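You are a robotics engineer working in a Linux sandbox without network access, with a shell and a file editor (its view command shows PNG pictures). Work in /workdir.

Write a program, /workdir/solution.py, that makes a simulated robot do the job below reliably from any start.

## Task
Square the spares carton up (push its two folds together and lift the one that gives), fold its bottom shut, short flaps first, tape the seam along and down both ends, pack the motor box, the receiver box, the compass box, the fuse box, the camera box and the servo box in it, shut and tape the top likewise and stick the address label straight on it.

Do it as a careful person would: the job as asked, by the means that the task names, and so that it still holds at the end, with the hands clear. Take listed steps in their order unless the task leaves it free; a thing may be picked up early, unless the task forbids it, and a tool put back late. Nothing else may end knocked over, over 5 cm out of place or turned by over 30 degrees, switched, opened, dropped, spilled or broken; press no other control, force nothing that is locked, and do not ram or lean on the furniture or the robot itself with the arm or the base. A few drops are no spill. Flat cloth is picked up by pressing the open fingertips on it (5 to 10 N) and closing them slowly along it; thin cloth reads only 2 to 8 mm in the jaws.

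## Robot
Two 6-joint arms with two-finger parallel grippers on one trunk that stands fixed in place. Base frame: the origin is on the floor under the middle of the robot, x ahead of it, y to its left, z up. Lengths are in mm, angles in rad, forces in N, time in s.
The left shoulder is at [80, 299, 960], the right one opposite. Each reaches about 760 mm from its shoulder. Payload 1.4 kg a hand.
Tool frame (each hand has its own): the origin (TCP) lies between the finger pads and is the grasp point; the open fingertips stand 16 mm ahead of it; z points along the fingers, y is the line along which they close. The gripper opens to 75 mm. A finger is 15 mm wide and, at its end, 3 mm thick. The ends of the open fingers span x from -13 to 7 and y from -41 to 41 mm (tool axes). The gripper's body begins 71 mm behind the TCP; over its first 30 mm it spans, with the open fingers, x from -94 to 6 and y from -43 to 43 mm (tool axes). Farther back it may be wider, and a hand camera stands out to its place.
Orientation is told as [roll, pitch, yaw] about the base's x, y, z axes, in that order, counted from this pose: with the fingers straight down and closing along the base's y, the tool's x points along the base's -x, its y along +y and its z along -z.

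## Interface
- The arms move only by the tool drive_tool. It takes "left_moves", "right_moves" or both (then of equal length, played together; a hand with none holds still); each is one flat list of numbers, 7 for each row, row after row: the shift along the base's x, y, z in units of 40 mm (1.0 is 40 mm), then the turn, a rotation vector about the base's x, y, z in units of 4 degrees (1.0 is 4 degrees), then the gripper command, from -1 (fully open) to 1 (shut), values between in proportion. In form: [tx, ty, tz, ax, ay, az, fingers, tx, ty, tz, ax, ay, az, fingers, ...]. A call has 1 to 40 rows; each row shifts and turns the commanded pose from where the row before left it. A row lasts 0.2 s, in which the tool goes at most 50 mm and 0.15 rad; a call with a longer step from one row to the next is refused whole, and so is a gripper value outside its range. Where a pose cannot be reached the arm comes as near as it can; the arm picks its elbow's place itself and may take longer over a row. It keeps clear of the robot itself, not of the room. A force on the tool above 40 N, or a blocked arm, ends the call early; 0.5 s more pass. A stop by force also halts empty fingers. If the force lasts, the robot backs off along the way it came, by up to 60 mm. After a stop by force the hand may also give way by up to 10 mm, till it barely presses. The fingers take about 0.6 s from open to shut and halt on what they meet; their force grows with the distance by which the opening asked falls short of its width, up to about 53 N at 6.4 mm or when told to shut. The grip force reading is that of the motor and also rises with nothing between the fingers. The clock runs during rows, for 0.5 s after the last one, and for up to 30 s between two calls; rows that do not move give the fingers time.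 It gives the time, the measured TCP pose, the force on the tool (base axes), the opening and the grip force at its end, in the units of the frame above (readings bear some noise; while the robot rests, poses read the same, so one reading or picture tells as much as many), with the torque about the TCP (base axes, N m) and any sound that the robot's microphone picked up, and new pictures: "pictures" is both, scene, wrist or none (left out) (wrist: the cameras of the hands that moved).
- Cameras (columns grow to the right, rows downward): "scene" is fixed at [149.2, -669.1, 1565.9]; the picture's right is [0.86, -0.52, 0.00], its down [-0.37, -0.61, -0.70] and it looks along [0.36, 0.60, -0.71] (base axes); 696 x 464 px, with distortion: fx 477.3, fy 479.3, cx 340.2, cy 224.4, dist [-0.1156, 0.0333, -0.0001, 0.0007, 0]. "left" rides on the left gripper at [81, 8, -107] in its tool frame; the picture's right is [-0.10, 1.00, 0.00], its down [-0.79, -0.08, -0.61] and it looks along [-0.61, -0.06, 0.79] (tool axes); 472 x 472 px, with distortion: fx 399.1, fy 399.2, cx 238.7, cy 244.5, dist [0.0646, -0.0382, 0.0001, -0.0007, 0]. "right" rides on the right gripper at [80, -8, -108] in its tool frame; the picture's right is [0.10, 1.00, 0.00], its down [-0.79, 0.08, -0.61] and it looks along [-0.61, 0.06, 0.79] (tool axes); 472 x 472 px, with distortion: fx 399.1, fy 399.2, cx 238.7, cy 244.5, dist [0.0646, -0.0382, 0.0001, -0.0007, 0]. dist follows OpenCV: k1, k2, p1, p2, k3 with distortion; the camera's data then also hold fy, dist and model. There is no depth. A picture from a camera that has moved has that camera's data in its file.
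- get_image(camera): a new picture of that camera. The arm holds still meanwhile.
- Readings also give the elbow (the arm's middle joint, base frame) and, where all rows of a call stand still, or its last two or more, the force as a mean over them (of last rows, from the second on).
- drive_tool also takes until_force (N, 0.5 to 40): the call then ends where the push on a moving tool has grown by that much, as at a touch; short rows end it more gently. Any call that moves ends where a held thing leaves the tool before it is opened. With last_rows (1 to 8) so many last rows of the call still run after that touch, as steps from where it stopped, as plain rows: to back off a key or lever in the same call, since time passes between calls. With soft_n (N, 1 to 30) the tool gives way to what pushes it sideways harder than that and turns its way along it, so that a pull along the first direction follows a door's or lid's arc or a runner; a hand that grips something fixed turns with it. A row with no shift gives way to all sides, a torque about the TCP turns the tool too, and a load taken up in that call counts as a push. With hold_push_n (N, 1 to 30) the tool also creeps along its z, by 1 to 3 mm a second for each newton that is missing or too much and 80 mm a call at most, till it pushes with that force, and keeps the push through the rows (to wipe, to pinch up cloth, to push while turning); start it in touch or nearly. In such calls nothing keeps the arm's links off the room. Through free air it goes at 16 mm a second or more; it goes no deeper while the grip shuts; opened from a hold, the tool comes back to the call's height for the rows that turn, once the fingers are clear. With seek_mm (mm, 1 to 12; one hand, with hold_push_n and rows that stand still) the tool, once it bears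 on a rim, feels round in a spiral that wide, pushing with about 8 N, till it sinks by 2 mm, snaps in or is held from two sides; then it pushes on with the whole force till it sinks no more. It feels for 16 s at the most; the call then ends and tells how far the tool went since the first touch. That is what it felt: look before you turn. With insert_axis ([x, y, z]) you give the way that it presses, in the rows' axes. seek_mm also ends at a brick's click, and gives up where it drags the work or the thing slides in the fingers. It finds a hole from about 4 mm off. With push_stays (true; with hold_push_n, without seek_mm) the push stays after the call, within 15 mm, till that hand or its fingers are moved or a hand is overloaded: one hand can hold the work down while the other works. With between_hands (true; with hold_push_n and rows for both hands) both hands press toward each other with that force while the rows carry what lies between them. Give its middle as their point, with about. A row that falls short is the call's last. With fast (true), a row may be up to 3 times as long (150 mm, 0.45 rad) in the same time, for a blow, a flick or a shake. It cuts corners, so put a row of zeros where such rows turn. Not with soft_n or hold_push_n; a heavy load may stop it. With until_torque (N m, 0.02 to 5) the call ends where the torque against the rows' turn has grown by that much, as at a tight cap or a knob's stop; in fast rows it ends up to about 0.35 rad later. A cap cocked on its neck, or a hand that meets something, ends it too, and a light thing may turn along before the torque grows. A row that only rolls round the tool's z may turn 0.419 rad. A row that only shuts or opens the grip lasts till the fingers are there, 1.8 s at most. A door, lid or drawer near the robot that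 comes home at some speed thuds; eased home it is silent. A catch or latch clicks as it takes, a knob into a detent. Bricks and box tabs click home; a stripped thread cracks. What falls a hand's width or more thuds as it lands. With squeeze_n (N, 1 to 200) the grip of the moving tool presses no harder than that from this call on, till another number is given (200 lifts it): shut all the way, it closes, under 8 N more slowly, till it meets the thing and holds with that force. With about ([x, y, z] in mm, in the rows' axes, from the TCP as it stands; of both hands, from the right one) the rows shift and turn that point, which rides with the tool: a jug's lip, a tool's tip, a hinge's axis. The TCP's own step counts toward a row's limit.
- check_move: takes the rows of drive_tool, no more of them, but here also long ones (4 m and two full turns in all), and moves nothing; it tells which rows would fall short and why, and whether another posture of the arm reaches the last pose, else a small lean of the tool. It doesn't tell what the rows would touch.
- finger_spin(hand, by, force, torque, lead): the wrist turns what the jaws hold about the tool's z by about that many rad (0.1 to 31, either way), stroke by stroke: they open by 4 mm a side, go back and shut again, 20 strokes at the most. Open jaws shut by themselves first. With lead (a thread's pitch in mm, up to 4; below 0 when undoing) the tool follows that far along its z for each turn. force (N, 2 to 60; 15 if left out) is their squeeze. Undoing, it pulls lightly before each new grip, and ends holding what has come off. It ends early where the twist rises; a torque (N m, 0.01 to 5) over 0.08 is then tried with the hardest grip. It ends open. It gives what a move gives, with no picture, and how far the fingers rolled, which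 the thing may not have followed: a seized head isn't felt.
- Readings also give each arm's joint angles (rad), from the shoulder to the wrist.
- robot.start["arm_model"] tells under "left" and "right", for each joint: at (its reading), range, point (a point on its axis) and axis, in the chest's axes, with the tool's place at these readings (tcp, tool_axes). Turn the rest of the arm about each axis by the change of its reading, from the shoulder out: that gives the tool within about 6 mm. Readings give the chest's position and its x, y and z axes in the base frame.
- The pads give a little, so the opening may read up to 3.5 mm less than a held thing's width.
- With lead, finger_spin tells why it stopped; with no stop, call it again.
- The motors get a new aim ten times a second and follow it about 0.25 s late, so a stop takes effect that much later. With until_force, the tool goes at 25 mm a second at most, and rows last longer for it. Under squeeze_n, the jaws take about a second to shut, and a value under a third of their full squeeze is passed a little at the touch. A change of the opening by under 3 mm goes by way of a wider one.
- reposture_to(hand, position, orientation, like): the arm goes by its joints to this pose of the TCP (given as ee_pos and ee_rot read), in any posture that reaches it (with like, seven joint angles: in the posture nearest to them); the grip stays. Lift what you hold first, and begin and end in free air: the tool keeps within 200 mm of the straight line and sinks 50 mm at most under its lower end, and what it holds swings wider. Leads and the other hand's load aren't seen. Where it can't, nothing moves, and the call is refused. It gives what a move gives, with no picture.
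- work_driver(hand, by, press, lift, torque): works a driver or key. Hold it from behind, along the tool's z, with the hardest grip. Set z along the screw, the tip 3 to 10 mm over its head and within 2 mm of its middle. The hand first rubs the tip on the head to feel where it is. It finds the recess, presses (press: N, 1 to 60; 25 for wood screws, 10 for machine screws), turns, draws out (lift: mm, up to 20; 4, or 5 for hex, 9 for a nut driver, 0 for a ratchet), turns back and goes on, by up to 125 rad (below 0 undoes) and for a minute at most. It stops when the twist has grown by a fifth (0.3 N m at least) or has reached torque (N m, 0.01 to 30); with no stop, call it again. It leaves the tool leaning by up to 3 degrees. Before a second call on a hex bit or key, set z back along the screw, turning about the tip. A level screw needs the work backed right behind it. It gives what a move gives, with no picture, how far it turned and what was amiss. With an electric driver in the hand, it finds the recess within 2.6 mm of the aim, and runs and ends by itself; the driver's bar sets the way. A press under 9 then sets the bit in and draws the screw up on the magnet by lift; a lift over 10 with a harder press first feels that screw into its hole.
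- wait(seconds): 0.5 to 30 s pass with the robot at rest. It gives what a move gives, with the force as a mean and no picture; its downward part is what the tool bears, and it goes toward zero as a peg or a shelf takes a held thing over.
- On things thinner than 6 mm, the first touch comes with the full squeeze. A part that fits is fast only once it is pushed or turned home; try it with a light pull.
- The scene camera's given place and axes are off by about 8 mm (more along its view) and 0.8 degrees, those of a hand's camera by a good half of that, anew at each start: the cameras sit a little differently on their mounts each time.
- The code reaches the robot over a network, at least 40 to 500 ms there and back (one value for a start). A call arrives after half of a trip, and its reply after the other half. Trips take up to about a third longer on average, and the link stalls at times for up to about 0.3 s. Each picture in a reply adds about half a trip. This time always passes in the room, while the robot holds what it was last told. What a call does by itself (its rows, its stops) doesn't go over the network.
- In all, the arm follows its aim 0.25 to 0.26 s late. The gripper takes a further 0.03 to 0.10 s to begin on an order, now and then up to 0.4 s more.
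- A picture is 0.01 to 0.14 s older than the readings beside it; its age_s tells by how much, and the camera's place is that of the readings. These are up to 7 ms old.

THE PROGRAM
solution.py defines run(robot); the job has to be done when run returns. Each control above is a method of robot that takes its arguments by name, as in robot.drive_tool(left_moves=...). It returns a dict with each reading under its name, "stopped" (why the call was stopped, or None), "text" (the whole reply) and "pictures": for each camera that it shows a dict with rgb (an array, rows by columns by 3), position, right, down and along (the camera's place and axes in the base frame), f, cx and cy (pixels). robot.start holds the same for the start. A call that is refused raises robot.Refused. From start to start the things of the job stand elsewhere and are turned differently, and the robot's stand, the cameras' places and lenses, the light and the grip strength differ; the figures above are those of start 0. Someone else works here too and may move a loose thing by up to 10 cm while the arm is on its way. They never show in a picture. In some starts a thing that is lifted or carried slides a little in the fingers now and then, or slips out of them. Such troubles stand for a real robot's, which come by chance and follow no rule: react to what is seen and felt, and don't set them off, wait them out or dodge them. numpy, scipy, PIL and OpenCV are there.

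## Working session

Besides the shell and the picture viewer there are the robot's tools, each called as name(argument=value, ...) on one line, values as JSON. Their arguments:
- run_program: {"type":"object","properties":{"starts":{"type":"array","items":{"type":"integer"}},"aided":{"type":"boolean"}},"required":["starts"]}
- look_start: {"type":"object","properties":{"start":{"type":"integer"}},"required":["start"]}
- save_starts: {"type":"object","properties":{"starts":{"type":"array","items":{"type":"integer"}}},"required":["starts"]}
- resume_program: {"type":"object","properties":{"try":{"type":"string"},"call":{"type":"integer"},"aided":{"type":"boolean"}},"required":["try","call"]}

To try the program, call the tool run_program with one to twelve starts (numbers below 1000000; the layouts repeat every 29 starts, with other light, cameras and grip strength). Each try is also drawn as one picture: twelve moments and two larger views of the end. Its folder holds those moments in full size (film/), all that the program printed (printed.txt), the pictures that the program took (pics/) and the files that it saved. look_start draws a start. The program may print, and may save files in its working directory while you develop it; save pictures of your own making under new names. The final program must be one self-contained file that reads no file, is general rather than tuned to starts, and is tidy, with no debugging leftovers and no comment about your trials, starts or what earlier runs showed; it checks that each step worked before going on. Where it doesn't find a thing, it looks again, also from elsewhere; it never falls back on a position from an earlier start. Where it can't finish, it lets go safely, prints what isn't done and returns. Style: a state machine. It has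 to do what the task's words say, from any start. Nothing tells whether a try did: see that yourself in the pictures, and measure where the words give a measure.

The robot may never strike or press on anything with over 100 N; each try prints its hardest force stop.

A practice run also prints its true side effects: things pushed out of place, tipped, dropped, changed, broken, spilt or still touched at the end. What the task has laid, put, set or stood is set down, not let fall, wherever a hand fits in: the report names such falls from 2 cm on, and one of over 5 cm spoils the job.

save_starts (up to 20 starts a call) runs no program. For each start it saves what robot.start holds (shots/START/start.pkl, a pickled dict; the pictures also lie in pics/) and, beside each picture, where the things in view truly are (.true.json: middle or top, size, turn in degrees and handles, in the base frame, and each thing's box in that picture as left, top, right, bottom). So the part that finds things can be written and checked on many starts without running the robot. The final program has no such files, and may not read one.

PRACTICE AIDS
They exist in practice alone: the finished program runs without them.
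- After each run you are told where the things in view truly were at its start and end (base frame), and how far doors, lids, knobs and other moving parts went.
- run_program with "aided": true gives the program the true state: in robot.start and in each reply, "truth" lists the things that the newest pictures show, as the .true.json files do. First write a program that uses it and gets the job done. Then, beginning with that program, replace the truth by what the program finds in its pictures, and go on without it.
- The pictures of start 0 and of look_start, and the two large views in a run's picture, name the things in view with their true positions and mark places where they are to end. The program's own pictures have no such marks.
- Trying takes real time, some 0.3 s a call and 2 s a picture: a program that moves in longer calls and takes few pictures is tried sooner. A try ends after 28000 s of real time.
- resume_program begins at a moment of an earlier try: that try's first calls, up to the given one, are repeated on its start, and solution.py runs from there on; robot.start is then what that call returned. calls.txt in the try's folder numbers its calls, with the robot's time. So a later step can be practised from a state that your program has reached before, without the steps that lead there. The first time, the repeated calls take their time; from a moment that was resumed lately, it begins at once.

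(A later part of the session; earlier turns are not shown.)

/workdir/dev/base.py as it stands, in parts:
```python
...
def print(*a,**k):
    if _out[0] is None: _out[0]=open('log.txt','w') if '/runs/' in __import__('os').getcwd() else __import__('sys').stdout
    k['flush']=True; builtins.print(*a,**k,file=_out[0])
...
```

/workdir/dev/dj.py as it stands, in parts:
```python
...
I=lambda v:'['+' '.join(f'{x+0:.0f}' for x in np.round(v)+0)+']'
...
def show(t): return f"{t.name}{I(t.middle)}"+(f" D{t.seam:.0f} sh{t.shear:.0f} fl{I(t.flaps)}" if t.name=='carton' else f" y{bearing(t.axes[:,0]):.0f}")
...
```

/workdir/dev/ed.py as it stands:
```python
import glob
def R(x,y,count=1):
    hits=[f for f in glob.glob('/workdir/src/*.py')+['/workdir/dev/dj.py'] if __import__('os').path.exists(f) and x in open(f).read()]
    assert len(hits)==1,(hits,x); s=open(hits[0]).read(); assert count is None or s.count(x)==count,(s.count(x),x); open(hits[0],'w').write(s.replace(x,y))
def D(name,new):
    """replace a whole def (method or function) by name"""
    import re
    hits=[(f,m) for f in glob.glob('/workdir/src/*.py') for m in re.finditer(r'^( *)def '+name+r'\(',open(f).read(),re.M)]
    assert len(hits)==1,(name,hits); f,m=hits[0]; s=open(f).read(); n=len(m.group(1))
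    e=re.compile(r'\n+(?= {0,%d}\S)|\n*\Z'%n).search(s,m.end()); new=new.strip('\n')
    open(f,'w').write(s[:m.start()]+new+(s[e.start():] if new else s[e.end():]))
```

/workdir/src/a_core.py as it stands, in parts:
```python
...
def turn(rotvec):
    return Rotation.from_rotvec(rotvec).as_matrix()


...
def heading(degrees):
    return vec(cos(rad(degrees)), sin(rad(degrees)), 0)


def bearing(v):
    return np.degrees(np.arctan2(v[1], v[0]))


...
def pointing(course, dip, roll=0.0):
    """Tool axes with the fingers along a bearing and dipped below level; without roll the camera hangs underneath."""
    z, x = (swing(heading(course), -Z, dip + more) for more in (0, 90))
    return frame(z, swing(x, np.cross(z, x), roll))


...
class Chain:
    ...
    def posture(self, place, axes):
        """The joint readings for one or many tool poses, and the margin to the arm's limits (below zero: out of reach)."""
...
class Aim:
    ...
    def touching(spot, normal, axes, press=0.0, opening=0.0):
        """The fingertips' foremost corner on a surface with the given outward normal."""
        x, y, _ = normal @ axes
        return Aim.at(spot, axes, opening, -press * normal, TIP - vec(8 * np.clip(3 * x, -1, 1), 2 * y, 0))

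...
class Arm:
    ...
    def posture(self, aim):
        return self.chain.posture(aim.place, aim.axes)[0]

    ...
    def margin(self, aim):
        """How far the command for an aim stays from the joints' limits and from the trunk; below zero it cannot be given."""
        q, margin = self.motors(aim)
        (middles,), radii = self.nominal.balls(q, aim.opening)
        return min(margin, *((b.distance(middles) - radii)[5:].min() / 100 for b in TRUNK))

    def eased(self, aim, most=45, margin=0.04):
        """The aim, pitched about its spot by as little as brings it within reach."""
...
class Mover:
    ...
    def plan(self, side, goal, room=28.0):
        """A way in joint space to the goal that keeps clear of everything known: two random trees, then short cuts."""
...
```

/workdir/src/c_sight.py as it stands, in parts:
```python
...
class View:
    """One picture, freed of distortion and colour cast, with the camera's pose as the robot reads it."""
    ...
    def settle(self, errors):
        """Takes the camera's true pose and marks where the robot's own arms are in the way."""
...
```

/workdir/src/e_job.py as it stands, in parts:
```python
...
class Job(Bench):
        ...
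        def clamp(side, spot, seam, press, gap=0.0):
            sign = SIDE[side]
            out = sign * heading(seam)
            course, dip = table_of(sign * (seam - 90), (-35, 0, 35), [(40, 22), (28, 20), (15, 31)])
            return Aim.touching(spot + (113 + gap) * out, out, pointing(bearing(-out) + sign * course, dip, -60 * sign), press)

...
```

```bash
cd /workdir && python3 - <<'E'
import sys; sys.path.insert(0,'dev')
from ed import *
R("def plan(self, side, goal, room=28.0):","def plan(self, side, goal, room=28):")
R("(at_ends - 1.5 + 0.12 * from_ends[..., None])","(at_ends - 42 / room + room / 230 * from_ends[..., None])")
R("range(1500 if way is None else 0)","range(500 if way is None else 0)")
R("90 + attempt / 2)","90 + attempt)")
R("""        if way is None:
            raise""","""        if way is None and room > 7:
            return self.plan(side, goal, room // 2)
        if way is None:
            raise""")
R("(422, 75)","(440, 45)")
R("""            return Aim.touching(spot + (113 + gap) * out, out, pointing(bearing(-out) + sign * course, dip, -60 * sign), press)
""","""            axes = pointing(bearing(-out) + sign * course, dip, -60 * sign)
            return self.arms[side].eased(Aim.touching(spot + (113 + gap) * out, out, axes, press), 20)
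""")
R("clamp(side, *first, 0, 35)","clamp(side, *first, 0, 28)")
R("clamp(side, *last, 0, 35)","clamp(side, *last, 0, 28)")
E
python3 dev/sim.py 7 5 4 17 | cut -c1-200
```

```text
7: t=716 cpu=19 pics=91 clear=2 pack=6 drag=0 park=gun[296 -455 769] y67 skew=0
5: t=727 cpu=18 pics=94 clear=1 pack=7 drag=0 park=gun[411 -472 769] y33 skew=0
4: t=756 cpu=17 pics=96 clear=3 pack=7 drag=0 park=gun[418 -451 769] y33 skew=0
  turn_over:258 left limit -0.21 row 9/10 [346 151 824] q[-8 9 172 -52 -25 -40]
  spread_flaps:279 left limit -0.01 row 0/7 [368 190 834] q[-1 2 169 -41 -25 -39]
17: t=736 cpu=21 pics=94 clear=1 pack=7 drag=0 park=gun[564 -461 769] y46 skew=10
  peel_label:459 right limit -0.43 row 16/21 [221 -401 853] q[-82 4 153 30 58 -6]
  peel_label:459 right gap (-42, 'cam', 17)/21
  stick_label:472 right limit -0.07 row 0/12 [253 -400 903] q[-75 -3 147 40 62 1]
```

```bash
cd /workdir && python3 - <<'E'
import sys; sys.path.insert(0,'dev')
from ed import *
D('eased','''
    def eased(self, aim, most=45, margin=0.04):
        """The aim, pitched about its spot by as little as brings it within reach."""
        axis, tried = np.cross(Z, heading(np.degrees(self.posture(aim)[0]))), []
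        for degrees in sorted(range(-most, most + 1), key=abs):
            pitched = Aim.at(aim.spot, turn(axis * rad(degrees)) @ aim.axes, aim.opening, aim.force, aim.point)
            tried.append((self.margin(pitched), pitched))
            if tried[-1][0] >= margin:
                break
        return max(tried, key=lambda pair: pair[0])[1]
''')
E
```

```text
(no output)
```

run_program(starts=[7,0,4,5], aided=true)

```text
start 7: the program ran to its end; ended at 85 s after 51 calls; force stops 0; side effects: spares label feed tipped; spares label feed on the floor; spares label on the floor; picture: runs/034_start7/film.png
truly, at the start (base frame, mm): spares carton middle [299.0, 133.0, 742.0], turned -73.0 degrees; motor box middle [476.0, 552.0, 759.0], turned -139.0 degrees; spares carton inside top [257.0, 121.0, 823.0], turned -73.0 degrees; receiver box middle [349.0, 452.0, 752.0], turned 129.0 degrees; compass box middle [554.0, 183.0, 754.0], turned 64.0 degrees; fuse box middle [513.0, 315.0, 753.0], turned -93.0 degrees; camera box middle [559.0, -8.0, 758.0], turned -17.0 degrees; servo box middle [374.0, 373.0, 754.0], turned -8.0 degrees; address label middle [477.0, -415.0, 815.0], turned -61.0 degrees; spares carton back bottom flap middle [258.0, -46.0, 751.0], turned to 0.0 degrees (shut 90.0, open 0.0); spares carton back wall middle [345.0, -20.0, 751.0], turned to 178.0 degrees (shut 90.0, open 0.0); spares carton front bottom flap middle [212.0, 107.0, 742.0], turned to 0.0 degrees (shut 90.0, open 0.0); spares carton back top flap middle [433.0, 6.0, 751.0], turned to 0.0 degrees (shut 90.0, open 0.0); spares carton left top flap middle [375.0, 187.0, 748.0], turned to 0.0 degrees (shut 90.0, open 0.0); spares carton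 left bottom flap middle [207.0, 137.0, 748.0], turned to 0.0 degrees (shut 90.0, open 0.0); spares carton left wall middle [291.0, 162.0, 748.0], turned to 2.0 degrees (shut 90.0, open 0.0)
truly, at the end (base frame, mm): spares carton middle [299.0, 133.0, 742.0], turned -73.0 degrees; motor box middle [476.0, 552.0, 759.0], turned -139.0 degrees; spares carton inside top [257.0, 121.0, 823.0], turned -73.0 degrees; receiver box middle [349.0, 452.0, 752.0], turned 129.0 degrees; compass box middle [490.0, 221.0, 754.0], turned 62.0 degrees; fuse box middle [513.0, 315.0, 753.0], turned -93.0 degrees; camera box middle [559.0, -8.0, 758.0], turned -17.0 degrees; servo box middle [374.0, 373.0, 754.0], turned -8.0 degrees; red tape gun middle [381.0, -524.0, 769.0], turned 15.0 degrees; spares carton front top flap middle [387.0, 160.0, 742.0], turned to 0.0 degrees (shut 90.0, open 0.0); spares carton left top flap middle [375.0, 187.0, 748.0], turned to 0.0 degrees (shut 90.0, open 0.0); carton leaflet middle [728.0, 69.0, 873.0], turned -92.0 degrees; spares carton back top flap middle [433.0, 6.0, 751.0], turned to 0.0 degrees (shut 90.0, open 0.0); spares carton right top flap middle [437.0, -24.0, 745.0], turned to -0.0 degrees (shut 90.0, open 0.0); spares carton left wall middle [291.0, 162.0, 748.0], turned to 2.0 degrees (shut 90.0, open 0.0); spares carton back wall middle [345.0, -20.0, 751.0], turned to 178.0 degrees (shut 90.0, open 0.0)
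truly, parts that move: spares carton back bottom flap turns from 90 (shut) to 0 (open) degrees: 0 at the start, 0 to 0 on the way, 0 at the end; spares carton back wall turns from 90 (shut) to 0 (open) degrees: 178 at the start, 178 to 178 on the way, 178 at the end; spares carton front bottom flap turns from 90 (shut) to 0 (open) degrees: 0 at the start, 0 to 0 on the way, 0 at the end; spares carton back top flap turns from 90 (shut) to 0 (open) degrees: 0 at the start, 0 to 0 on the way, 0 at the end; spares carton left top flap turns from 90 (shut) to 0 (open) degrees: 0 at the start, 0 to 0 on the way, 0 at the end; spares carton left bottom flap turns from 90 (shut) to 0 (open) degrees: 0 at the start, 0 to 0 on the way, 0 at the end; spares carton left wall turns from 90 (shut) to 0 (open) degrees: 2 at the start, 2 to 2 on the way, 2 at the end; spares carton front top flap turns from 90 (shut) to 0 (open) degrees: 0 at the start, 0 to 0 on the way, 0 at the end

start 0: the program ran to its end; ended at 76 s after 51 calls; force stops 0; side effects: spares receiver broken; picture: runs/034_start0/film.png
truly, at the start (base frame, mm): spares carton middle [465.0, 122.0, 742.0], turned -81.0 degrees; motor box middle [559.0, 411.0, 759.0], turned -7.0 degrees; spares carton inside top [421.0, 115.0, 823.0], turned -81.0 degrees; receiver box middle [473.0, 306.0, 752.0], turned -152.0 degrees; compass box middle [708.0, 99.0, 754.0], turned 151.0 degrees; fuse box middle [570.0, 327.0, 753.0], turned 9.0 degrees; camera box middle [689.0, 471.0, 758.0], turned 60.0 degrees; servo box middle [639.0, 235.0, 754.0], turned -5.0 degrees; address label middle [529.0, -457.0, 815.0], turned -121.0 degrees; spares carton back bottom flap middle [401.0,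 -51.0, 751.0], turned to 0.0 degrees (shut 90.0, open 0.0); spares carton right bottom flap middle [410.0, -80.0, 745.0], turned to -0.0 degrees (shut 90.0, open 0.0); spares carton left bottom flap middle [374.0, 137.0, 748.0], turned to 0.0 degrees (shut 90.0, open 0.0); spares carton left wall middle [460.0, 151.0, 748.0], turned to 2.0 degrees (shut 90.0, open 0.0); spares carton front bottom flap middle [375.0, 107.0, 742.0], turned to 0.0 degrees (shut 90.0, open 0.0); spares carton left top flap middle [547.0, 166.0, 748.0], turned to 0.0 degrees (shut 90.0, open 0.0); spares carton back wall middle [491.0, -36.0, 751.0], turned to 178.0 degrees (shut 90.0, open 0.0)
truly, at the end (base frame, mm): spares carton middle [465.0, 122.0, 742.0], turned -81.0 degrees; motor box middle [559.0, 411.0, 759.0], turned -7.0 degrees; spares carton inside top [421.0, 115.0, 823.0], turned -81.0 degrees; receiver box middle [472.0, 306.0, 752.0], turned -153.0 degrees; compass box middle [708.0, 99.0, 754.0], turned 151.0 degrees; fuse box middle [570.0, 327.0, 753.0], turned 9.0 degrees; camera box middle [689.0, 471.0, 758.0], turned 60.0 degrees; servo box middle [639.0, 235.0, 754.0], turned -5.0 degrees; address label middle [529.0, -457.0, 815.0], turned -121.0 degrees; red tape gun middle [378.0, -421.0, 769.0], turned 50.0 degrees; spares carton left wall middle [460.0, 151.0, 748.0], turned to 2.0 degrees (shut 90.0, open 0.0); spares carton left top flap middle [547.0, 166.0, 748.0], turned to 0.0 degrees (shut 90.0, open 0.0); spares carton front top flap middle [556.0, 137.0, 742.0], turned to 0.0 degrees (shut 90.0, open 0.0); spares carton left bottom flap middle [374.0, 137.0, 748.0], turned to 0.0 degrees (shut 90.0, open 0.0); label feeder middle [551.0,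 -471.0, 777.0], turned -121.0 degrees; spares carton front bottom flap middle [375.0, 107.0, 742.0], turned to 0.0 degrees (shut 90.0, open 0.0)
truly, parts that move: spares carton back bottom flap turns from 90 (shut) to 0 (open) degrees: 0 at the start, 0 to 0 on the way, 0 at the end; spares carton right bottom flap turns from 90 (shut) to 0 (open) degrees: -0 at the start, -0 to -0 on the way, -0 at the end; spares carton left bottom flap turns from 90 (shut) to 0 (open) degrees: 0 at the start, 0 to 0 on the way, 0 at the end; spares carton left wall turns from 90 (shut) to 0 (open) degrees: 2 at the start, 2 to 2 on the way, 2 at the end; spares carton front bottom flap turns from 90 (shut) to 0 (open) degrees: 0 at the start, 0 to 0 on the way, 0 at the end; spares carton left top flap turns from 90 (shut) to 0 (open) degrees: 0 at the start, 0 to 0 on the way, 0 at the end; spares carton back wall turns from 90 (shut) to 0 (open) degrees: 178 at the start, 178 to 178 on the way, 178 at the end; spares carton front top flap turns from 90 (shut) to 0 (open) degrees: 0 at the start, 0 to 0 on the way, 0 at the end

start 4: the program ran to its end; ended at 379 s after 186 calls; force stops 0; side effects: spares carton left is still touched; spares tape gun is still touched; picture: runs/034_start4/film.png
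truly, at the start (base frame, mm): motor box middle [405.0, 237.0, 759.0], turned -95.0 degrees; spares carton inside top [538.0, 45.0, 823.0], turned -178.0 degrees; receiver box middle [427.0, 394.0, 752.0], turned -6.0 degrees; compass box middle [481.0, 303.0, 754.0], turned 159.0 degrees; fuse box middle [614.0, 260.0, 753.0], turned -144.0 degrees; camera box middle [655.0, 437.0, 758.0], turned 178.0 degrees; servo box middle [513.0, 436.0, 754.0], turned 140.0 degrees; address label middle [676.0, -459.0, 815.0], turned -89.0 degrees; spares carton back top flap middle [384.0, -97.0, 751.0], turned to 0.0 degrees (shut 90.0, open 0.0); spares carton back wall middle [381.0, -6.0, 751.0], turned to 178.0 degrees (shut 90.0, open 0.0); spares carton right bottom flap middle [347.0, 80.0, 745.0], turned to -0.0 degrees (shut 90.0, open 0.0); spares carton back bottom flap middle [377.0, 85.0, 751.0], turned to 0.0 degrees (shut 90.0, open 0.0); spares carton front top flap middle [544.0, -91.0, 742.0], turned to 0.0 degrees (shut 90.0, open 0.0); spares carton left top flap middle [574.0, -86.0, 748.0], turned to 0.0 degrees (shut 90.0, open 0.0); red tape gun middle [502.0, -271.0, 769.0], turned 10.0 degrees; spares carton left wall middle [570.0, 2.0, 748.0], turned to 2.0 degrees (shut 90.0, open 0.0)
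truly, at the end (base frame, mm): spares carton middle [258.0, -88.0, 892.0], turned -23.0 degrees; motor box middle [579.0, 353.0, 759.0], turned -90.0 degrees; receiver box middle [427.0, 394.0, 752.0], turned -6.0 degrees; compass box middle [474.0, 531.0, 754.0], turned 26.0 degrees; fuse box middle [349.0, 530.0, 753.0], turned 151.0 degrees; camera box middle [655.0, 437.0, 758.0], turned 178.0 degrees; servo box middle [513.0, 436.0, 754.0], turned 140.0 degrees; address label middle [676.0, -459.0, 815.0], turned -89.0 degrees; spares carton back wall middle [313.0, 65.0, 913.0], turned to 89.5 degrees (shut 90.0, open 0.0); red tape gun middle [276.0, -9.0, 1086.0], turned -64.0 degrees; spares carton back bottom flap middle [277.0, 52.0, 995.0], turned to 19.3 degrees (shut 90.0, open 0.0); spares carton right bottom flap middle [330.0, -38.0, 972.0], turned to 85.9 degrees (shut 90.0, open 0.0); spares carton back top flap middle [344.0, 66.0, 827.0], turned to 0.4 degrees (shut 90.0, open 0.0); spares carton right top flap middle [413.0, -52.0, 856.0], turned to 0.1 degrees (shut 90.0, open 0.0); spares carton left bottom flap middle [205.0, 15.0, 928.0], turned to 83.8 degrees (shut 90.0, open 0.0); spares carton front bottom flap middle [235.0, -69.0, 976.0], turned to 30.1 degrees (shut 90.0, open 0.0)
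truly, parts that move: spares carton back top flap turns from 90 (shut) to 0 (open) degrees: 0 at the start, -12.1 to 4 on the way, 0.4 at the end; spares carton back wall turns from 90 (shut) to 0 (open) degrees: 178 at the start, 45 to 178 on the way, 89.5 at the end; spares carton right bottom flap turns from 90 (shut) to 0 (open) degrees: -0 at the start, -0 to 160.5 on the way, 85.9 at the end; spares carton back bottom flap turns from 90 (shut) to 0 (open) degrees: 0 at the start, -1.4 to 28.2 on the way, 19.3 at the end; spares carton front top flap turns from 90 (shut) to 0 (open) degrees: 0 at the start, 0 to 0.4 on the way, 0.4 at the end; spares carton left top flap turns from 90 (shut) to 0 (open) degrees: 0 at the start, 0 to 0 on the way, 0 at the end; spares carton left wall turns from 90 (shut) to 0 (open) degrees: 2 at the start, 2 to 135 on the way, 87.6 at the end; spares carton front bottom flap turns from 90 (shut) to 0 (open) degrees: 0 at the start, -1.4 to 90.3 on the way, 30.1 at the end

start 5: the program ran to its end; ended at 440 s after 228 calls; force stops 0; side effects: spares servo is still touched; picture: runs/034_start5/film.png
truly, at the start (base frame, mm): spares carton middle [508.0, 184.0, 742.0], turned -69.0 degrees; motor box middle [440.0, 417.0, 759.0], turned 20.0 degrees; spares carton inside top [466.0, 168.0, 823.0], turned -69.0 degrees; receiver box middle [357.0, 441.0, 752.0], turned 153.0 degrees; compass box middle [430.0, 595.0, 754.0], turned 177.0 degrees; fuse box middle [688.0, 295.0, 753.0], turned -27.0 degrees; camera box middle [558.0, 428.0, 758.0], turned 86.0 degrees; servo box middle [659.0, 418.0, 754.0], turned 55.0 degrees; address label middle [649.0, -413.0, 815.0], turned -73.0 degrees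; spares carton back bottom flap middle [479.0, 2.0, 751.0], turned to 0.0 degrees (shut 90.0, open 0.0); spares carton front bottom flap middle [422.0, 151.0, 742.0], turned to 0.0 degrees (shut 90.0, open 0.0); spares carton right bottom flap middle [494.0, -25.0, 745.0], turned to -0.0 degrees (shut 90.0, open 0.0); spares carton left bottom flap middle [415.0, 181.0, 748.0], turned to 0.0 degrees (shut 90.0, open 0.0); spares carton left wall middle [497.0, 212.0, 748.0], turned to 2.0 degrees (shut 90.0, open 0.0); spares carton back wall middle [565.0, 34.0, 751.0], turned to 178.0 degrees (shut 90.0, open 0.0); red tape gun middle [502.0, -221.0, 769.0], turned 10.0 degrees
truly, at the end (base frame, mm): spares carton middle [379.0, 1.0, 871.0], turned -54.0 degrees; motor box middle [440.0, 417.0, 759.0], turned 20.0 degrees; spares carton inside top [445.0, 49.0, 916.0], turned -54.0 degrees; receiver box middle [357.0, 441.0, 752.0], turned 153.0 degrees; compass box middle [430.0, 595.0, 754.0], turned 177.0 degrees; fuse box middle [506.0, 523.0, 753.0], turned 11.0 degrees; camera box middle [558.0, 428.0, 758.0], turned 86.0 degrees; servo box middle [445.0, 84.0, 940.0], turned -54.0 degrees; address label middle [649.0, -413.0, 815.0], turned -73.0 degrees; spares carton back bottom flap middle [482.0, 69.0, 922.0], turned to 90.2 degrees (shut 90.0, open 0.0); spares carton left bottom flap middle [404.0, 103.0, 918.0], turned to 90.0 degrees (shut 90.0, open 0.0); spares carton front bottom flap middle [412.0, 25.0, 922.0], turned to 90.3 degrees (shut 90.0, open 0.0); spares carton right bottom flap middle [490.0, -10.0, 918.0], turned to 90.2 degrees (shut 90.0, open 0.0); spares carton back wall middle [515.0, 93.0, 871.0], turned to 92.4 degrees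 (shut 90.0, open 0.0); spares carton left wall middle [381.0, 137.0, 871.0], turned to 87.6 degrees (shut 90.0, open 0.0); spares carton right wall middle [513.0, -43.0, 871.0], turned to 87.6 degrees (shut 90.0, open 0.0)
truly, parts that move: spares carton back bottom flap turns from 90 (shut) to 0 (open) degrees: 0 at the start, -1.5 to 90.4 on the way, 90.2 at the end; spares carton front bottom flap turns from 90 (shut) to 0 (open) degrees: 0 at the start, -1.5 to 90.4 on the way, 90.3 at the end; spares carton right bottom flap turns from 90 (shut) to 0 (open) degrees: -0 at the start, -0 to 162.1 on the way, 90.2 at the end; spares carton left bottom flap turns from 90 (shut) to 0 (open) degrees: 0 at the start, 0 to 166.8 on the way, 90 at the end; spares carton left wall turns from 90 (shut) to 0 (open) degrees: 2 at the start, 2 to 135 on the way, 87.6 at the end; spares carton back wall turns from 90 (shut) to 0 (open) degrees: 178 at the start, 45 to 178 on the way, 92.4 at the end; spares carton left top flap turns from 90 (shut) to 0 (open) degrees: 0 at the start, 0 to 0 on the way, 0 at the end; spares carton front top flap turns from 90 (shut) to 0 (open) degrees: 0 at the start, -0.1 to 0.1 on the way, -0.1 at the end
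```

```bash
cd /workdir; for s in 0 4 5 7; do echo "--- $s"; dev/lg 034_start$s 170 | grep -v 'see.*\(gun\|stock\)'; done
```

```text
--- 0
== survey #0 t=0
 stock [0 -2 0] sheet[795 70 740] y-9 card[1 0 0]+0 true gund[-1 1 0]+0 feed[1 0 0]-0 motd[0 0 0]-0 recd[0 -1 0]+0 comd[0 0 0]-0 fusd[0 0 0]+0 camd[0 0 0]-0 serd[0 0 0]-
== park_gun #31 t=49
== clear_boxes #42 t=67
 see[44] receiver[475 304 752] y28 d[1 1 0]-0 sup1.00/60
 #46 L[472 304 738] e[-3 0 -2] F[0 0 0] w31 th=2 !! heard: crack
!! TROUBLE the receiver is not squarely in the jaws
== end #51 t=75
--- 4
== survey #0 t=0
 stock [3 -1 0] sheet[761 58 740] y2 card[0 0 0]+0 true gund[-1 2 0]+1 feed[0 2 0]+0 motd[0 -2 0]-0 recd[0 0 0]-0 comd[0 -1 0]-1 fusd[0 -1 0]+1 camd[0 0 0]-1 serd[0 0 0]
== park_gun #31 t=59
== clear_boxes #42 t=78
 see[44] motor[408 232 759] y-95 d[0 -2 0]+0 sup1.00/56
== clear_boxes #53 t=97
 see[55] compass[485 299 754] y159 d[0 -2 0]-0 sup0.85/59
== clear_boxes #64 t=119
 see[66] fuse[620 257 753] y36 d[2 1 0]+1 sup1.00/56
== clear_boxes #75 t=140
== centre_carton #76 t=141
 see[78, 80, 81] carton[464 -6 747] D2 sh3 fl[0 0 0 0 0 0 0 0] d[1 0 0]+0 true sh2 fl[0 . 0 0 0 . 0 0] sup0.93/153
== centre_carton #85 t=161
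 see[87, 89, 90] carton[437 -8 747] D59 sh3 fl[0 0 0 0 0 0 0 0] d[0 -1 0]+0 true sh2 fl[0 0 0 0 0 . 0 0] sup1.00/248
== centre_carton #94 t=175
 see[96, 98, 99] carton[436 -10 747] D88 sh2 fl[0 0 0 0 0 0 0 0] d[-1 -1 0]+0 true sh2 fl[0 . 0 0 0 . 0 0] sup1.00/251
== open_carton #100 t=182
 #103 L[442 177 741] e[-1 -4 1] F[1 18 1] w0 R[431 -194 739] e[3 9 -1] F[-1 -18 1] w0 th=2 
 #104 L[444 166 844] e[2 14 -6] F[-1 9 1] w0 R[431 -201 739] e[3 3 -1] F[-1 -5 1] w0 th=2 
 #105 L[446 193 873] e[2 1 -2] F[2 0 0] w0 R[427 -246 765] e[0 -3 0] F[1 0 0] w0 th=14 
== square_carton #106 t=202
 see[108, 110, 111] carton[437 -9 764] D88 sh15 fl[0 0 0 0 0 0 0 0] d[0 -1 0]+0 true sh14 fl[0 . 0 0 0 . 0 0] sup0.98/167
 #114 L[444 191 740] e[0 7 -1] F[0 4 5] w0 R[431 -167 779] e[1 0 -2] F[0 0 1] w50 th=14 
 #115 R[437 16 892] e[0 4 2] F[1 0 7] w51 th=102 
 #116 L[451 317 891] e[1 0 2] F[-3 -1 0] w0 th=101 
 #117 R[459 121 853] e[18 16 42] F[-1 -3 11] w50 th=135 
 #118 R[434 -78 936] e[1 2 0] F[0 0 1] w50 th=85 
== square_carton #119 t=232
 see[121, 123, 124] carton[442 79 823] D86 sh84 fl[0 0 -1 0 1 0 1 0] d[1 0 -1]+0 true sh85 fl[1 0 0 0 . . 0 0] sup0.85/188
== stand_carton #125 t=239
 #128 L[419 193 824] e[-3 -1 2] F[1 8 -1] w0 R[409 -31 824] e[3 1 2] F[0 -7 1] w0 th=85 
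 #129 L[423 192 931] e[1 -2 0] F[0 5 -1] w0 R[406 -31 929] e[0 1 -2] F[-1 -6 -2] w0 th=85 
 #130 L[374 66 929] e[-1 -1 0] F[-2 4 -1] w0 R[501 -116 928] e[-4 2 -1] F[2 -3 0] w0 th=85 
 #131 L[377 64 907] e[2 -3 10] F[-5 5 3] w0 R[504 -117 900] e[-1 1 3] F[4 -4 1] w0 th=84 
 #132 L[358 91 896] e[-1 0 -1] F[2 -1 -1] w0 R[520 -141 900] e[0 0 3] F[-2 1 0] w0 th=84 
== fold_short_flaps #133 t=257
 see[135, 137, 138] carton[432 -32 871] D127 sh97 fl[-1 0 2 -1 -1 2 0 -1] d[-2 -2 0]-0 true sh95 fl[. 0 . 0 0 0 1 0] sup0.86/267
 #141 L[377 44 859] e[0 2 2] F[1 -1 0] w0 R[491 -104 861] e[4 1 4] F[-2 1 1] w0 lb=166 rb=160 th=88 
 #142 L[383 40 979] e[3 1 2] F[0 0 -1] w0 R[482 -99 976] e[-1 0 -1] F[2 0 1] w0 rb=86 th=88 
== fold_long_flaps #143 t=287
 see[145, 147, 148] carton[436 -30 871] D126 sh92 fl[0 0 1 -1 -3 88 -1 88] d[-1 -1 0]+0 true sh92 fl[. . . 0 -1 86 -1 88] sup0.96/246
 #151 L[454 5 921] e[12 11 -3] F[3 1 6] w0 R[423 -61 910] e[-7 -6 -14] F[-1 -2 5] w0 bb=28 th=88 
 #152 L[440 -4 923] e[14 14 -1] F[3 1 6] w38 bb=27 fb=86 th=88 
 #153 L[436 -3 919] e[9 14 -5] F[1 3 17] w38 bb=27 fb=86 th=88 
 #154 R[389 -83 967] e[0 2 3] F[1 1 1] w0 bb=27 fb=48 th=88 
== fetch_gun #155 t=312
 see[157, 158, 159] NONE carton[363 -94 870] D134 sh89 fl[-12 nan nan nan 27 86 24 88] sup0.26/136
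 !! CHEAT
 #162 R[557 -401 760] e[-8 -1 -9] F[0 0 -1] w75 bb=27 fb=38 th=89 
 #163 R[558 -403 760] e[-6 -3 -9] F[-1 0 2] w22 bb=27 fb=38 th=89 
 #164 R[559 -406 830] e[-4 -4 -4] F[2 0 1] w22 bb=27 fb=38 th=89 
== tape_seam #165 t=331
 hold#169 gun [-7 1 -7] [0 0 0] d[2 -1 1] sup0.86/136
 #170 R[455 -181 909] e[-5 13 38] F[-1 0 13] w22 bb=27 bt=4 rb=124 th=88 
 #171 R[444 -171 901] e[-16 23 31] F[-2 0 12] w22 bb=27 bt=4 rb=138 th=88 
 #172 R[445 -172 901] e[-16 22 30] F[-2 0 11] w22 bb=27 bt=4 rb=138 th=88 
 #173 R[432 -161 902] e[-19 23 31] F[3 -4 13] w22 bb=27 bt=4 rb=134 th=88 
 #174 R[392 -153 914] e[-59 31 1] F[-2 -1 1] w22 bb=27 rb=109 th=88 
 #175 R[388 -135 903] e[-7 -9 -32] F[1 0 3] w22 bb=27 rb=103 th=88 
 #176 L[303 55 836] e[-46 43 -86] F[0 1 0] w0 bb=27 fb=35 rb=103 th=88 
 #177 R[276 -50 889] e[-17 -27 -45] F[1 2 1] w22 bb=22 th=89 
 #178 R[288 -75 875] e[13 -72 9] F[0 0 0] w22 bb=20 lb=106 th=89 
 #179 R[292 -68 868] e[18 -64 2] F[0 0 1] w22 bb=20 lb=103 th=89 
 #180 R[295 -67 860] e[20 -64 -6] F[0 1 2] w22 bb=20 lb=95 th=89 
 #181 R[298 -59 855] e[24 -55 -10] F[0 2 0] w22 bb=20 th=88 
 #182 R[299 -55 848] e[24 -51 -18] F[0 1 1] w22 bb=20 th=88 
 #183 L[379 40 961] e[1 0 3] F[-2 0 -1] w0 R[264 -2 937] e[10 -20 -19] F[2 0 0] w22 bb=19 fb=30 lb=84 rb=86 th=90 
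!! TROUBLE the tape was not cut
== end #186 t=377
--- 5
== survey #0 t=0
 stock [-1 2 0] sheet[769 192 740] y-2 card[0 -1 -1]+0 tru gund[0 1 0]+0 feed[0 2 0]-0 motd[1 0 0]-1 recd[1 -1 0]-0 comd[1 0 0]+0 fusd[-1 0 0]+1 camd[0 -1 0]-0 serd[-1 0 
== park_gun #31 t=55
== clear_boxes #42 t=74
 see[44] fuse[689 303 753] y-26 d[4 1 0]+0 sup1.00/47
== clear_boxes #53 t=93
== centre_carton #54 t=94
 see[56, 58, 59] carton[535 114 746] D111 sh2 fl[0 0 0 -1 1 0 0 0] d[0 -1 0]+0 true sh2 fl[0 0 0 0 0 . 0 0] sup1.00/249
== centre_carton #63 t=114
 see[65, 67, 68] carton[452 -14 746] D91 sh2 fl[0 0 0 -1 1 0 0 0] d[0 0 0]+0 true sh2 fl[0 . 0 0 0 . 0 0] sup1.00/227
== open_carton #69 t=119
 #72 L[446 172 741] e[-3 -7 1] F[-2 17 1] w0 R[455 -199 740] e[1 7 0] F[-1 -18 0] w0 th=2 
 #73 L[450 163 845] e[0 14 -5] F[1 8 1] w0 R[456 -205 739] e[1 2 -1] F[-1 -4 2] w0 th=2 
 #74 L[451 190 877] e[2 1 2] F[3 1 0] w0 R[454 -249 765] e[-2 -2 0] F[1 0 0] w0 th=14 
== square_carton #75 t=138
 see[77, 79, 80] carton[453 -2 764] D91 sh15 fl[0 0 -1 -1 1 0 0 0] d[1 0 0]+0 true sh14 fl[0 . 0 0 . . 0 0] sup1.00/178
 #83 L[449 198 739] e[-1 7 -2] F[-1 4 4] w0 R[453 -159 779] e[-3 0 -1] F[1 0 0] w50 th=14 
 #84 R[450 23 892] e[-3 5 2] F[-1 -1 9] w51 th=102 
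 #85 L[448 326 891] e[0 1 1] F[-3 -2 0] w0 th=102 
 #86 R[470 127 853] e[19 15 42] F[-2 -4 11] w50 th=135 
 #87 R[454 -73 935] e[-1 -1 -1] F[1 1 1] w50 th=85 
== square_carton #88 t=167
 see[90, 92, 93] carton[456 84 823] D90 sh85 fl[0 -1 -1 -1 1 -1 0 0] d[1 1 -1]+0 true sh85 fl[0 0 0 0 . . 0 0] sup0.84/202
== stand_carton #94 t=174
 #97 L[423 196 822] e[-3 -1 -1] F[0 6 0] w0 R[430 -29 825] e[2 0 2] F[-2 -7 0] w0 th=85 
 #98 L[426 195 931] e[-1 -2 0] F[-1 4 0] w0 R[428 -30 929] e[-1 0 -2] F[1 -5 -1] w0 th=85 
 #99 L[374 66 930] e[-2 -1 1] F[-2 3 -1] w0 R[501 -114 929] e[-3 3 0] F[1 -2 -1] w0 th=84 
 #100 L[378 63 909] e[3 -5 12] F[-5 6 3] w0 R[507 -117 902] e[2 1 5] F[4 -5 2] w0 th=84 
 #101 L[360 90 898] e[1 -1 1] F[1 0 0] w0 R[521 -141 899] e[0 -1 2] F[-1 0 0] w0 th=84 
== fold_short_flaps #102 t=191
 see[104, 106, 107] carton[437 -29 871] D127 sh96 fl[0 0 1 0 -1 0 2 0] d[0 0 0]-1 true sh96 fl[. 0 . 0 0 0 0 0] sup0.94/221
 #110 L[381 46 858] e[-1 1 1] F[1 -1 0] w0 R[496 -103 860] e[4 -1 3] F[-5 0 0] w0 lb=167 rb=162 th=88 
 #111 L[385 39 977] e[0 -1 0] F[1 -1 1] w0 R[490 -99 976] e[1 0 -1] F[0 0 0] w0 lb=95 rb=96 th=88 
== fold_long_flaps #112 t=216
 see[114, 116, 117] carton[440 -29 871] D126 sh92 fl[1 0 0 0 -2 88 -2 88] d[1 -1 0]-0 true sh92 fl[. . . 0 -2 96 -2 95] sup0.97/249
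 #120 L[442 -2 921] e[-4 2 -3] F[-2 0 6] w0 R[432 -55 921] e[-2 -2 -3] F[0 0 7] w0 lb=95 rb=95 th=88 
 #121 L[435 -9 922] e[5 7 -2] F[2 1 6] w38 lb=95 rb=95 th=88 
 #122 L[432 -7 917] e[2 9 -6] F[2 1 19] w37 lb=95 th=88 
 #123 R[394 -83 963] e[1 0 -1] F[1 0 0] w0 lb=95 th=88 
== fetch_gun #124 t=240
 see[126, 127, 128] carton[437 -30 870] D130 sh93 fl[0 0 1 -1 92 87 91 88] d[0 -1 -1]-0 true sh92 fl[. . . . 90 91 90 95] sup1.00/175
 #131 R[554 -438 767] e[-2 0 -2] F[0 0 2] w75 lb=95 th=88 
 #132 R[555 -438 766] e[-1 0 -3] F[-1 0 1] w22 lb=95 th=88 
 #133 R[555 -441 837] e[2 -2 3] F[0 0 -1] w22 lb=95 th=88 
== tape_seam #134 t=258
 hold#138 gun [-3 2 -2] [0 0 0] d[1 -1 4] sup1.00/175
 #139 R[526 -138 870] e[-1 -1 -1] F[2 0 1] w22 lb=95 th=88 
 #140 R[527 -136 870] e[0 1 -1] F[1 0 1] w22 lb=95 th=88 
 #141 R[528 -137 872] e[1 0 1] F[3 0 0] w22 lb=95 th=88 
 #142 R[515 -124 874] e[-3 2 3] F[3 -5 1] w22 lb=95 th=88 
 #143 R[517 -122 920] e[-1 4 7] F[2 -3 0] w22 lb=95 th=88 !! heard: rip
 #144 R[462 -61 937] e[-4 3 2] F[2 -1 6] w22 lb=95 th=88 !! heard: rip, rip
 #145 L[430 81 918] e[-1 4 -4] F[-1 1 17] w0 lb=94 th=88 
 #146 R[370 55 937] e[-2 8 2] F[0 0 6] w22 th=88 !! heard: rip, rip, rip, rip
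 #147 R[356 63 866] e[0 -3 0] F[-3 4 1] w22 th=88 !! heard: rip
 #148 R[357 65 867] e[1 -1 1] F[-2 4 0] w22 th=88 !! heard: snap
 #149 L[463 102 958] e[1 0 0] F[-2 0 0] w0 R[336 93 959] e[-1 4 3] F[0 0 -1] w22 th=88 
== stow_gun #150 t=298
== turn_over #156 t=315
 see[158, 160, 161] carton[438 -29 871] D130 sh92 fl[-1 0 1 -1 90 86 90 88] d[1 0 -1]+0 true sh92 fl[. . . 0 90 90 90 90] sup0.88/258
 #164 L[378 64 843] e[1 -3 4] F[-6 5 -1] w0 R[521 -104 839] e[-2 1 0] F[3 -5 -1] w0 th=88 
 #165 L[376 64 897] e[0 -3 3] F[-3 4 0] w0 R[521 -102 891] e[-2 2 -2] F[4 -3 -1] w0 th=88 
 #166 L[362 127 895] e[0 -1 1] F[-2 4 0] w0 R[489 -54 891] e[-3 2 -3] F[6 -6 -1] w0 th=88 
 #167 L[361 128 850] e[-1 0 -1] F[-3 4 0] w0 R[488 -54 848] e[-4 2 -3] F[4 -5 0] w0 th=88 
 #168 L[369 124 841] e[7 -4 17] F[-5 9 7] w0 R[500 -56 837] e[8 1 13] F[4 -5 4] w0 th=88 
 #169 L[348 151 825] e[2 0 1] F[0 0 0] w0 R[510 -80 826] e[2 -1 2] F[-4 0 0] w0 th=88 
== spread_flaps #170 t=344
 see[172, 174, 175] carton[416 28 794] D126 sh92 fl[90 90 90 90 0 -1 2 -4] d[-2 -1 -77]+0 true sh92 fl[. 0 . 0 90 90 90 90] sup0.74/213
 !! CHEAT
 #178 L[353 118 882] e[2 -2 3] F[-4 7 0] w0 R[483 -60 880] e[-1 2 0] F[6 -6 0] w0 th=88 
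 #179 L[364 128 887] e[0 -1 -1] F[-3 4 0] w0 R[493 -53 886] e[-1 2 -2] F[1 -4 -1] w0 th=88 
 #180 L[376 137 882] e[1 -1 1] F[-4 4 -1] w0 R[503 -45 879] e[-2 3 -2] F[2 -4 -1] w0 th=88 
 #181 L[359 159 881] e[-1 -1 0] F[1 0 0] w0 R[522 -70 882] e[1 1 0] F[-2 0 0] w0 th=88 
 see[183, 185, 186] carton[445 51 871] D127 sh92 fl[90 0 90 0 89 90 90 90] d[1 0 0]-0 true sh92 fl[. 0 . 0 90 90 90 90] sup0.66/249
 #189 L[344 184 889] e[0 -2 -5] F[-2 0 0] w0 R[524 -81 871] e[-22 3 -23] F[1 1 0] w0 th=88 
 #190 L[380 139 1025] e[0 0 0] F[-2 2 0] w0 R[510 -37 1027] e[0 0 1] F[-3 -2 -2] w0 th=88 
== pack #191 t=380
 see[193, 195, 196] carton[445 51 871] D127 sh92 fl[90 0 90 -1 88 -39 89 -38] d[1 1 0]-0 true sh92 fl[. . . . 90 90 90 90] sup0.71/313
 see[199] servo[658 427 754] y56 d[3 3 0]+1 sup1.00/49
 #200 L[658 427 740] e[-1 0 0] F[-1 0 1] w75 th=88 
 #201 L[660 427 740] e[1 -1 0] F[0 0 0] w47 th=88 
 #202 L[646 413 794] e[-5 -3 -6] F[-6 0 0] w47 th=88 
 #204 L[567 332 739] e[0 0 1] F[-1 0 1] w47 th=88 
 #205 L[567 331 738] e[-1 -1 0] F[0 0 2] w47 th=88 
 #206 L[567 332 738] e[0 0 0] F[0 0 1] w75 th=88 
 #207 L[565 317 799] e[1 -3 -1] F[-2 0 0] w75 th=88 
== pack #208 t=406
 see[210, 212, 213] NONE carton[444 50 871] D127 sh92 fl[nan nan 0 nan 90 90 90 90] sup0.53/231
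 !! CHEAT
 see[216] servo[567 330 754] y-105 d[3 0 0]+0 sup1.00/68
 #217 L[565 330 738] e[-3 0 -2] F[-4 -1 0] w75 th=88 
 #218 L[565 330 736] e[-2 0 -4] F[0 1 0] w47 th=88 
 #219 L[568 330 804] e[1 0 -1] F[2 -1 -1] w47 th=88 
 #221 L[449 87 917] e[-1 1 60] F[1 -1 19] w48 th=88 
 #222 L[448 88 914] e[-1 1 57] F[-1 1 26] w47 th=88 
 #223 L[449 87 914] e[0 1 56] F[-1 0 27] w47 th=88 
 hold#224 servo [-1 0 -5] [0 3 0] d[4 0 -7] sup0.69/39
 #225 L[451 88 918] e[0 1 92] F[0 0 5] w47 th=88 !! stops so far: 1 stopped in row 5 (left hand): the arm was blocked; the commanded pose is now the measured one
!! TROUBLE a move ended early: stopped in row 5 (left hand): the arm was blocked; the commanded pose is now the measured one
== end #228 t=439
--- 7
== survey #0 t=0
 stock [-6 1 0] sheet[627 73 740] y-0 card[1 0 0]-0 true gund[0 0 0]+0 feed[0 -1 0]+0 motd[1 1 0]+1 recd[-1 0 0]+0 comd[0 0 0]-0 fusd[0 1 0]+0 camd[0 -1 0]-1 serd[0 0 0]
== park_gun #31 t=54
 #37 R[499 -547 858] e[14 -23 25] F[0 0 5] w22 th=2 !! heard: thud
== clear_boxes #42 t=74
 see[44] compass[550 185 754] y154 d[1 1 0]-0 sup1.00/63
!! TROUBLE the compass is not squarely in the jaws
== end #51 t=84
```

```bash
cd /workdir && ls runs/034_start7/film | head -20; python3 - <<'E'
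import cv2,glob,numpy as np
F=sorted(glob.glob('runs/034_start7/film/*'))
ims=[cv2.imread(f) for f in F[7:11]]; ims=[cv2.resize(i,(540,360)) for i in ims]
cv2.imwrite('v/a.png',np.vstack([np.hstack(ims[:2]),np.hstack(ims[2:])]))
E
cat > dev/ld.py <<'E'
import sys; sys.path.insert(0,'/workdir/dev')
from dj import *
def load(run):
    d=sorted(glob.glob(f'/workdir/runs/{run}*'))[0]; f=open(d+'/log.pkl','rb'); L=[]
    while True:
        try: L.append(pickle.load(f))
        except EOFError: return d,{r['n']:r for r in L if 'n' in r},[r for r in L if 'locate' in r]
def state(run,n): return pickle.load(open(sorted(glob.glob(f'/workdir/runs/{run}*'))[0]+f'/state{n}.pkl','rb'))
def view(d,R,n,errors):
    r=R[n]; c,P=list(r['pictures'].items())[0]
    v=View(c,dict(P,rgb=cv2.imread(f'{d}/p{n:03d}_{c}.png')[:,:,::-1]),{h:types.SimpleNamespace(joints=r['joints'][h],width=r['widths'][h]) for h in SIDE}); v.settle(errors); v.n=n; return v
E
python3 - <<'E'
import sys; sys.path.insert(0,'/workdir/dev')
from ld import *
d,R,C=load('034_start7')
for n in range(31,50):
    print(n,round(R[n].get('clock',0),1),I(R[n].get('right_ee_pos',[0])),[(t['name'][:9],I(t['centre'])) for t in R[n].get('truth') or [] if any(k in t['name'] for k in('feeder','gun','compass','address'))])
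print(show(state('034_start7',42)['gun_park']))
E
```

```text
00_0s.png
01_6s.png
02_18s.png
03_24s.png
04_29s.png
05_44s.png
06_45s.png
07_61s.png
08_66s.png
09_72s.png
10_84s.png
11_85s.png
31 54.0 [214 -518 986] [('compass b', '[554 183 754]'), ('address l', '[477 -415 815]'), ('label fee', '[499 -402 777]'), ('red tape ', '[402 -221 769]')]
32 56.7 [342 -245 838] [('compass b', '[554 183 754]'), ('address l', '[477 -415 815]'), ('red tape ', '[402 -221 769]'), ('label fee', '[499 -402 777]')]
33 0 [0] [('compass b', '[554 183 754]'), ('address l', '[477 -415 815]'), ('red tape ', '[402 -221 769]'), ('label fee', '[499 -402 777]')]
34 58.9 [348 -244 771] [('compass b', '[554 183 754]'), ('address l', '[477 -415 815]'), ('red tape ', '[402 -221 769]'), ('label fee', '[499 -402 777]')]
35 60.8 [347 -244 770] [('compass b', '[554 183 754]'), ('address l', '[477 -415 815]'), ('red tape ', '[402 -221 769]'), ('label fee', '[499 -402 777]')]
36 62.3 [355 -244 842] [('compass b', '[554 183 754]'), ('address l', '[477 -415 815]'), ('red tape ', '[408 -219 812]'), ('label fee', '[499 -402 777]')]
37 66.4 [303 -583 849] [('compass b', '[554 183 754]'), ('address l', '[445 -717 60]'), ('red tape ', '[358 -542 813]')]
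38 68.1 [328 -580 792] [('compass b', '[554 183 754]'), ('address l', '[445 -717 60]'), ('red tape ', '[391 -535 775]')]
39 69.2 [317 -570 782] [('compass b', '[554 183 754]'), ('address l', '[445 -717 60]'), ('red tape ', '[382 -524 770]')]
40 71.1 [291 -553 762] [('compass b', '[554 183 754]'), ('address l', '[445 -717 60]'), ('red tape ', '[382 -525 769]')]
41 72.4 [282 -556 830] [('compass b', '[554 183 754]'), ('address l', '[445 -717 60]'), ('red tape ', '[381 -524 769]')]
42 73.6 [282 -556 830] [('compass b', '[554 183 754]'), ('address l', '[445 -717 60]'), ('red tape ', '[381 -524 769]')]
43 77.2 [282 -556 830] [('compass b', '[554 183 754]'), ('address l', '[445 -717 60]'), ('red tape ', '[381 -524 769]')]
44 0 [0] [('compass b', '[554 183 754]'), ('address l', '[445 -717 60]'), ('red tape ', '[381 -524 769]')]
45 79.3 [282 -556 830] [('compass b', '[502 214 754]'), ('address l', '[445 -717 60]'), ('red tape ', '[381 -524 769]')]
46 81.2 [282 -556 830] [('compass b', '[503 214 754]'), ('address l', '[445 -717 60]'), ('red tape ', '[381 -524 769]')]
47 82.9 [282 -556 830] [('compass b', '[490 221 754]'), ('address l', '[445 -717 60]'), ('red tape ', '[381 -524 769]')]
48 84.2 [282 -556 830] [('compass b', '[490 221 754]'), ('address l', '[445 -717 60]'), ('red tape ', '[381 -524 769]')]
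49 0 [0] [('compass b', '[490 221 754]'), ('red tape ', '[381 -524 769]')]
gun[342 -517 769] y18
```

View /workdir/v/a.png

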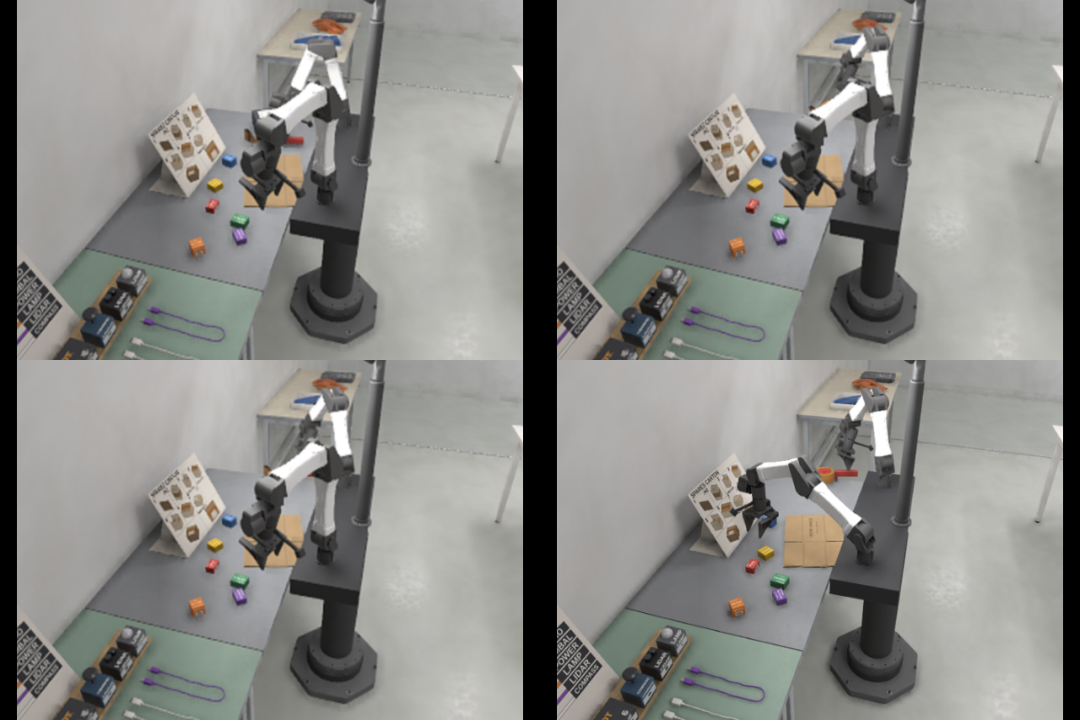

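```bash
cd /workdir && python3 - <<'E'
import sys; sys.path.insert(0,'/workdir/dev')
from ld import *
for run in sorted(glob.glob('runs/03[24]_*')):
    d,R,C=load(run[5:]); o=run[5:]
    for n in (34,35,36,37,38):
        g=[t for t in R[n]['truth'] if 'gun' in t['name']]
        if g:
            p=vec(*R[n]['right_ee_pos']); A=Rotation.from_euler('xyz', R[n]['right_ee_rot']).as_matrix() @ FINGERS_DOWN
            o+=f" {n}:{I((g[0]['centre']-p)@A)} w{R[n]['right_width']} f{R[n]['right_grip_force']:.0f}"
    print(o)
print(g)
E
```

```text
032_start1 34:[-61 17 9] w75.1 f0 35:[-60 19 9] w21.9 f58 36:[-59 20 9] w21.9 f58 37:[-43 15 16] w21.9 f58 38:[-46 15 17] w21.9 f58
032_start3 34:[-58 14 17] w75.0 f0 35:[-60 16 16] w21.8 f52 36:[-58 18 17] w21.8 f53 37:[-61 13 21] w21.8 f52 38:[-62 13 19] w21.8 f52
032_start7 34:[-55 14 23] w75.0 f0 35:[-55 15 23] w21.8 f52 36:[-53 16 25] w21.8 f52 37:[-64 28 24] w21.8 f52 38:[-64 27 23] w21.8 f52
032_start9 34:[-57 15 15] w75.0 f0 35:[-58 17 14] w21.8 f59 36:[-56 18 15] w21.8 f59 37:[-62 16 14] w21.8 f59 38:[-61 16 14] w21.8 f59
034_start0 34:[-58 19 16] w74.9 f0 35:[-59 19 15] w21.8 f53 36:[-57 19 15] w21.8 f53 37:[-58 18 16] w21.8 f53 38:[-58 17 16] w21.8 f53
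034_start4 34:[-57 15 14] w75.0 f0 35:[-57 17 14] w21.8 f51 36:[-56 18 15] w21.8 f51 37:[-52 15 15] w21.8 f51 38:[-53 14 16] w21.8 f51
034_start5 34:[-56 16 16] w74.9 f0 35:[-56 17 15] w21.8 f60 36:[-54 17 16] w21.8 f60 37:[-58 17 17] w21.8 f60 38:[-56 16 16] w21.8 f60
034_start7 34:[-52 14 23] w75.0 f0 35:[-53 15 23] w21.8 f51 36:[-38 16 51] w21.9 f52 37:[-47 29 55] w21.8 f52 38:[-58 27 47] w21.6 f52
[{'name': 'red tape gun', 'centre': [391.0, -535.0, 775.0], 'size': [307.0, 125.0, 58.0], 'yaw': 17.0, 'tilt': 6, 'foot_top_z': [731.0, 819.0], 'handles': [[307.0, -578.0, 783.0]]}]
```

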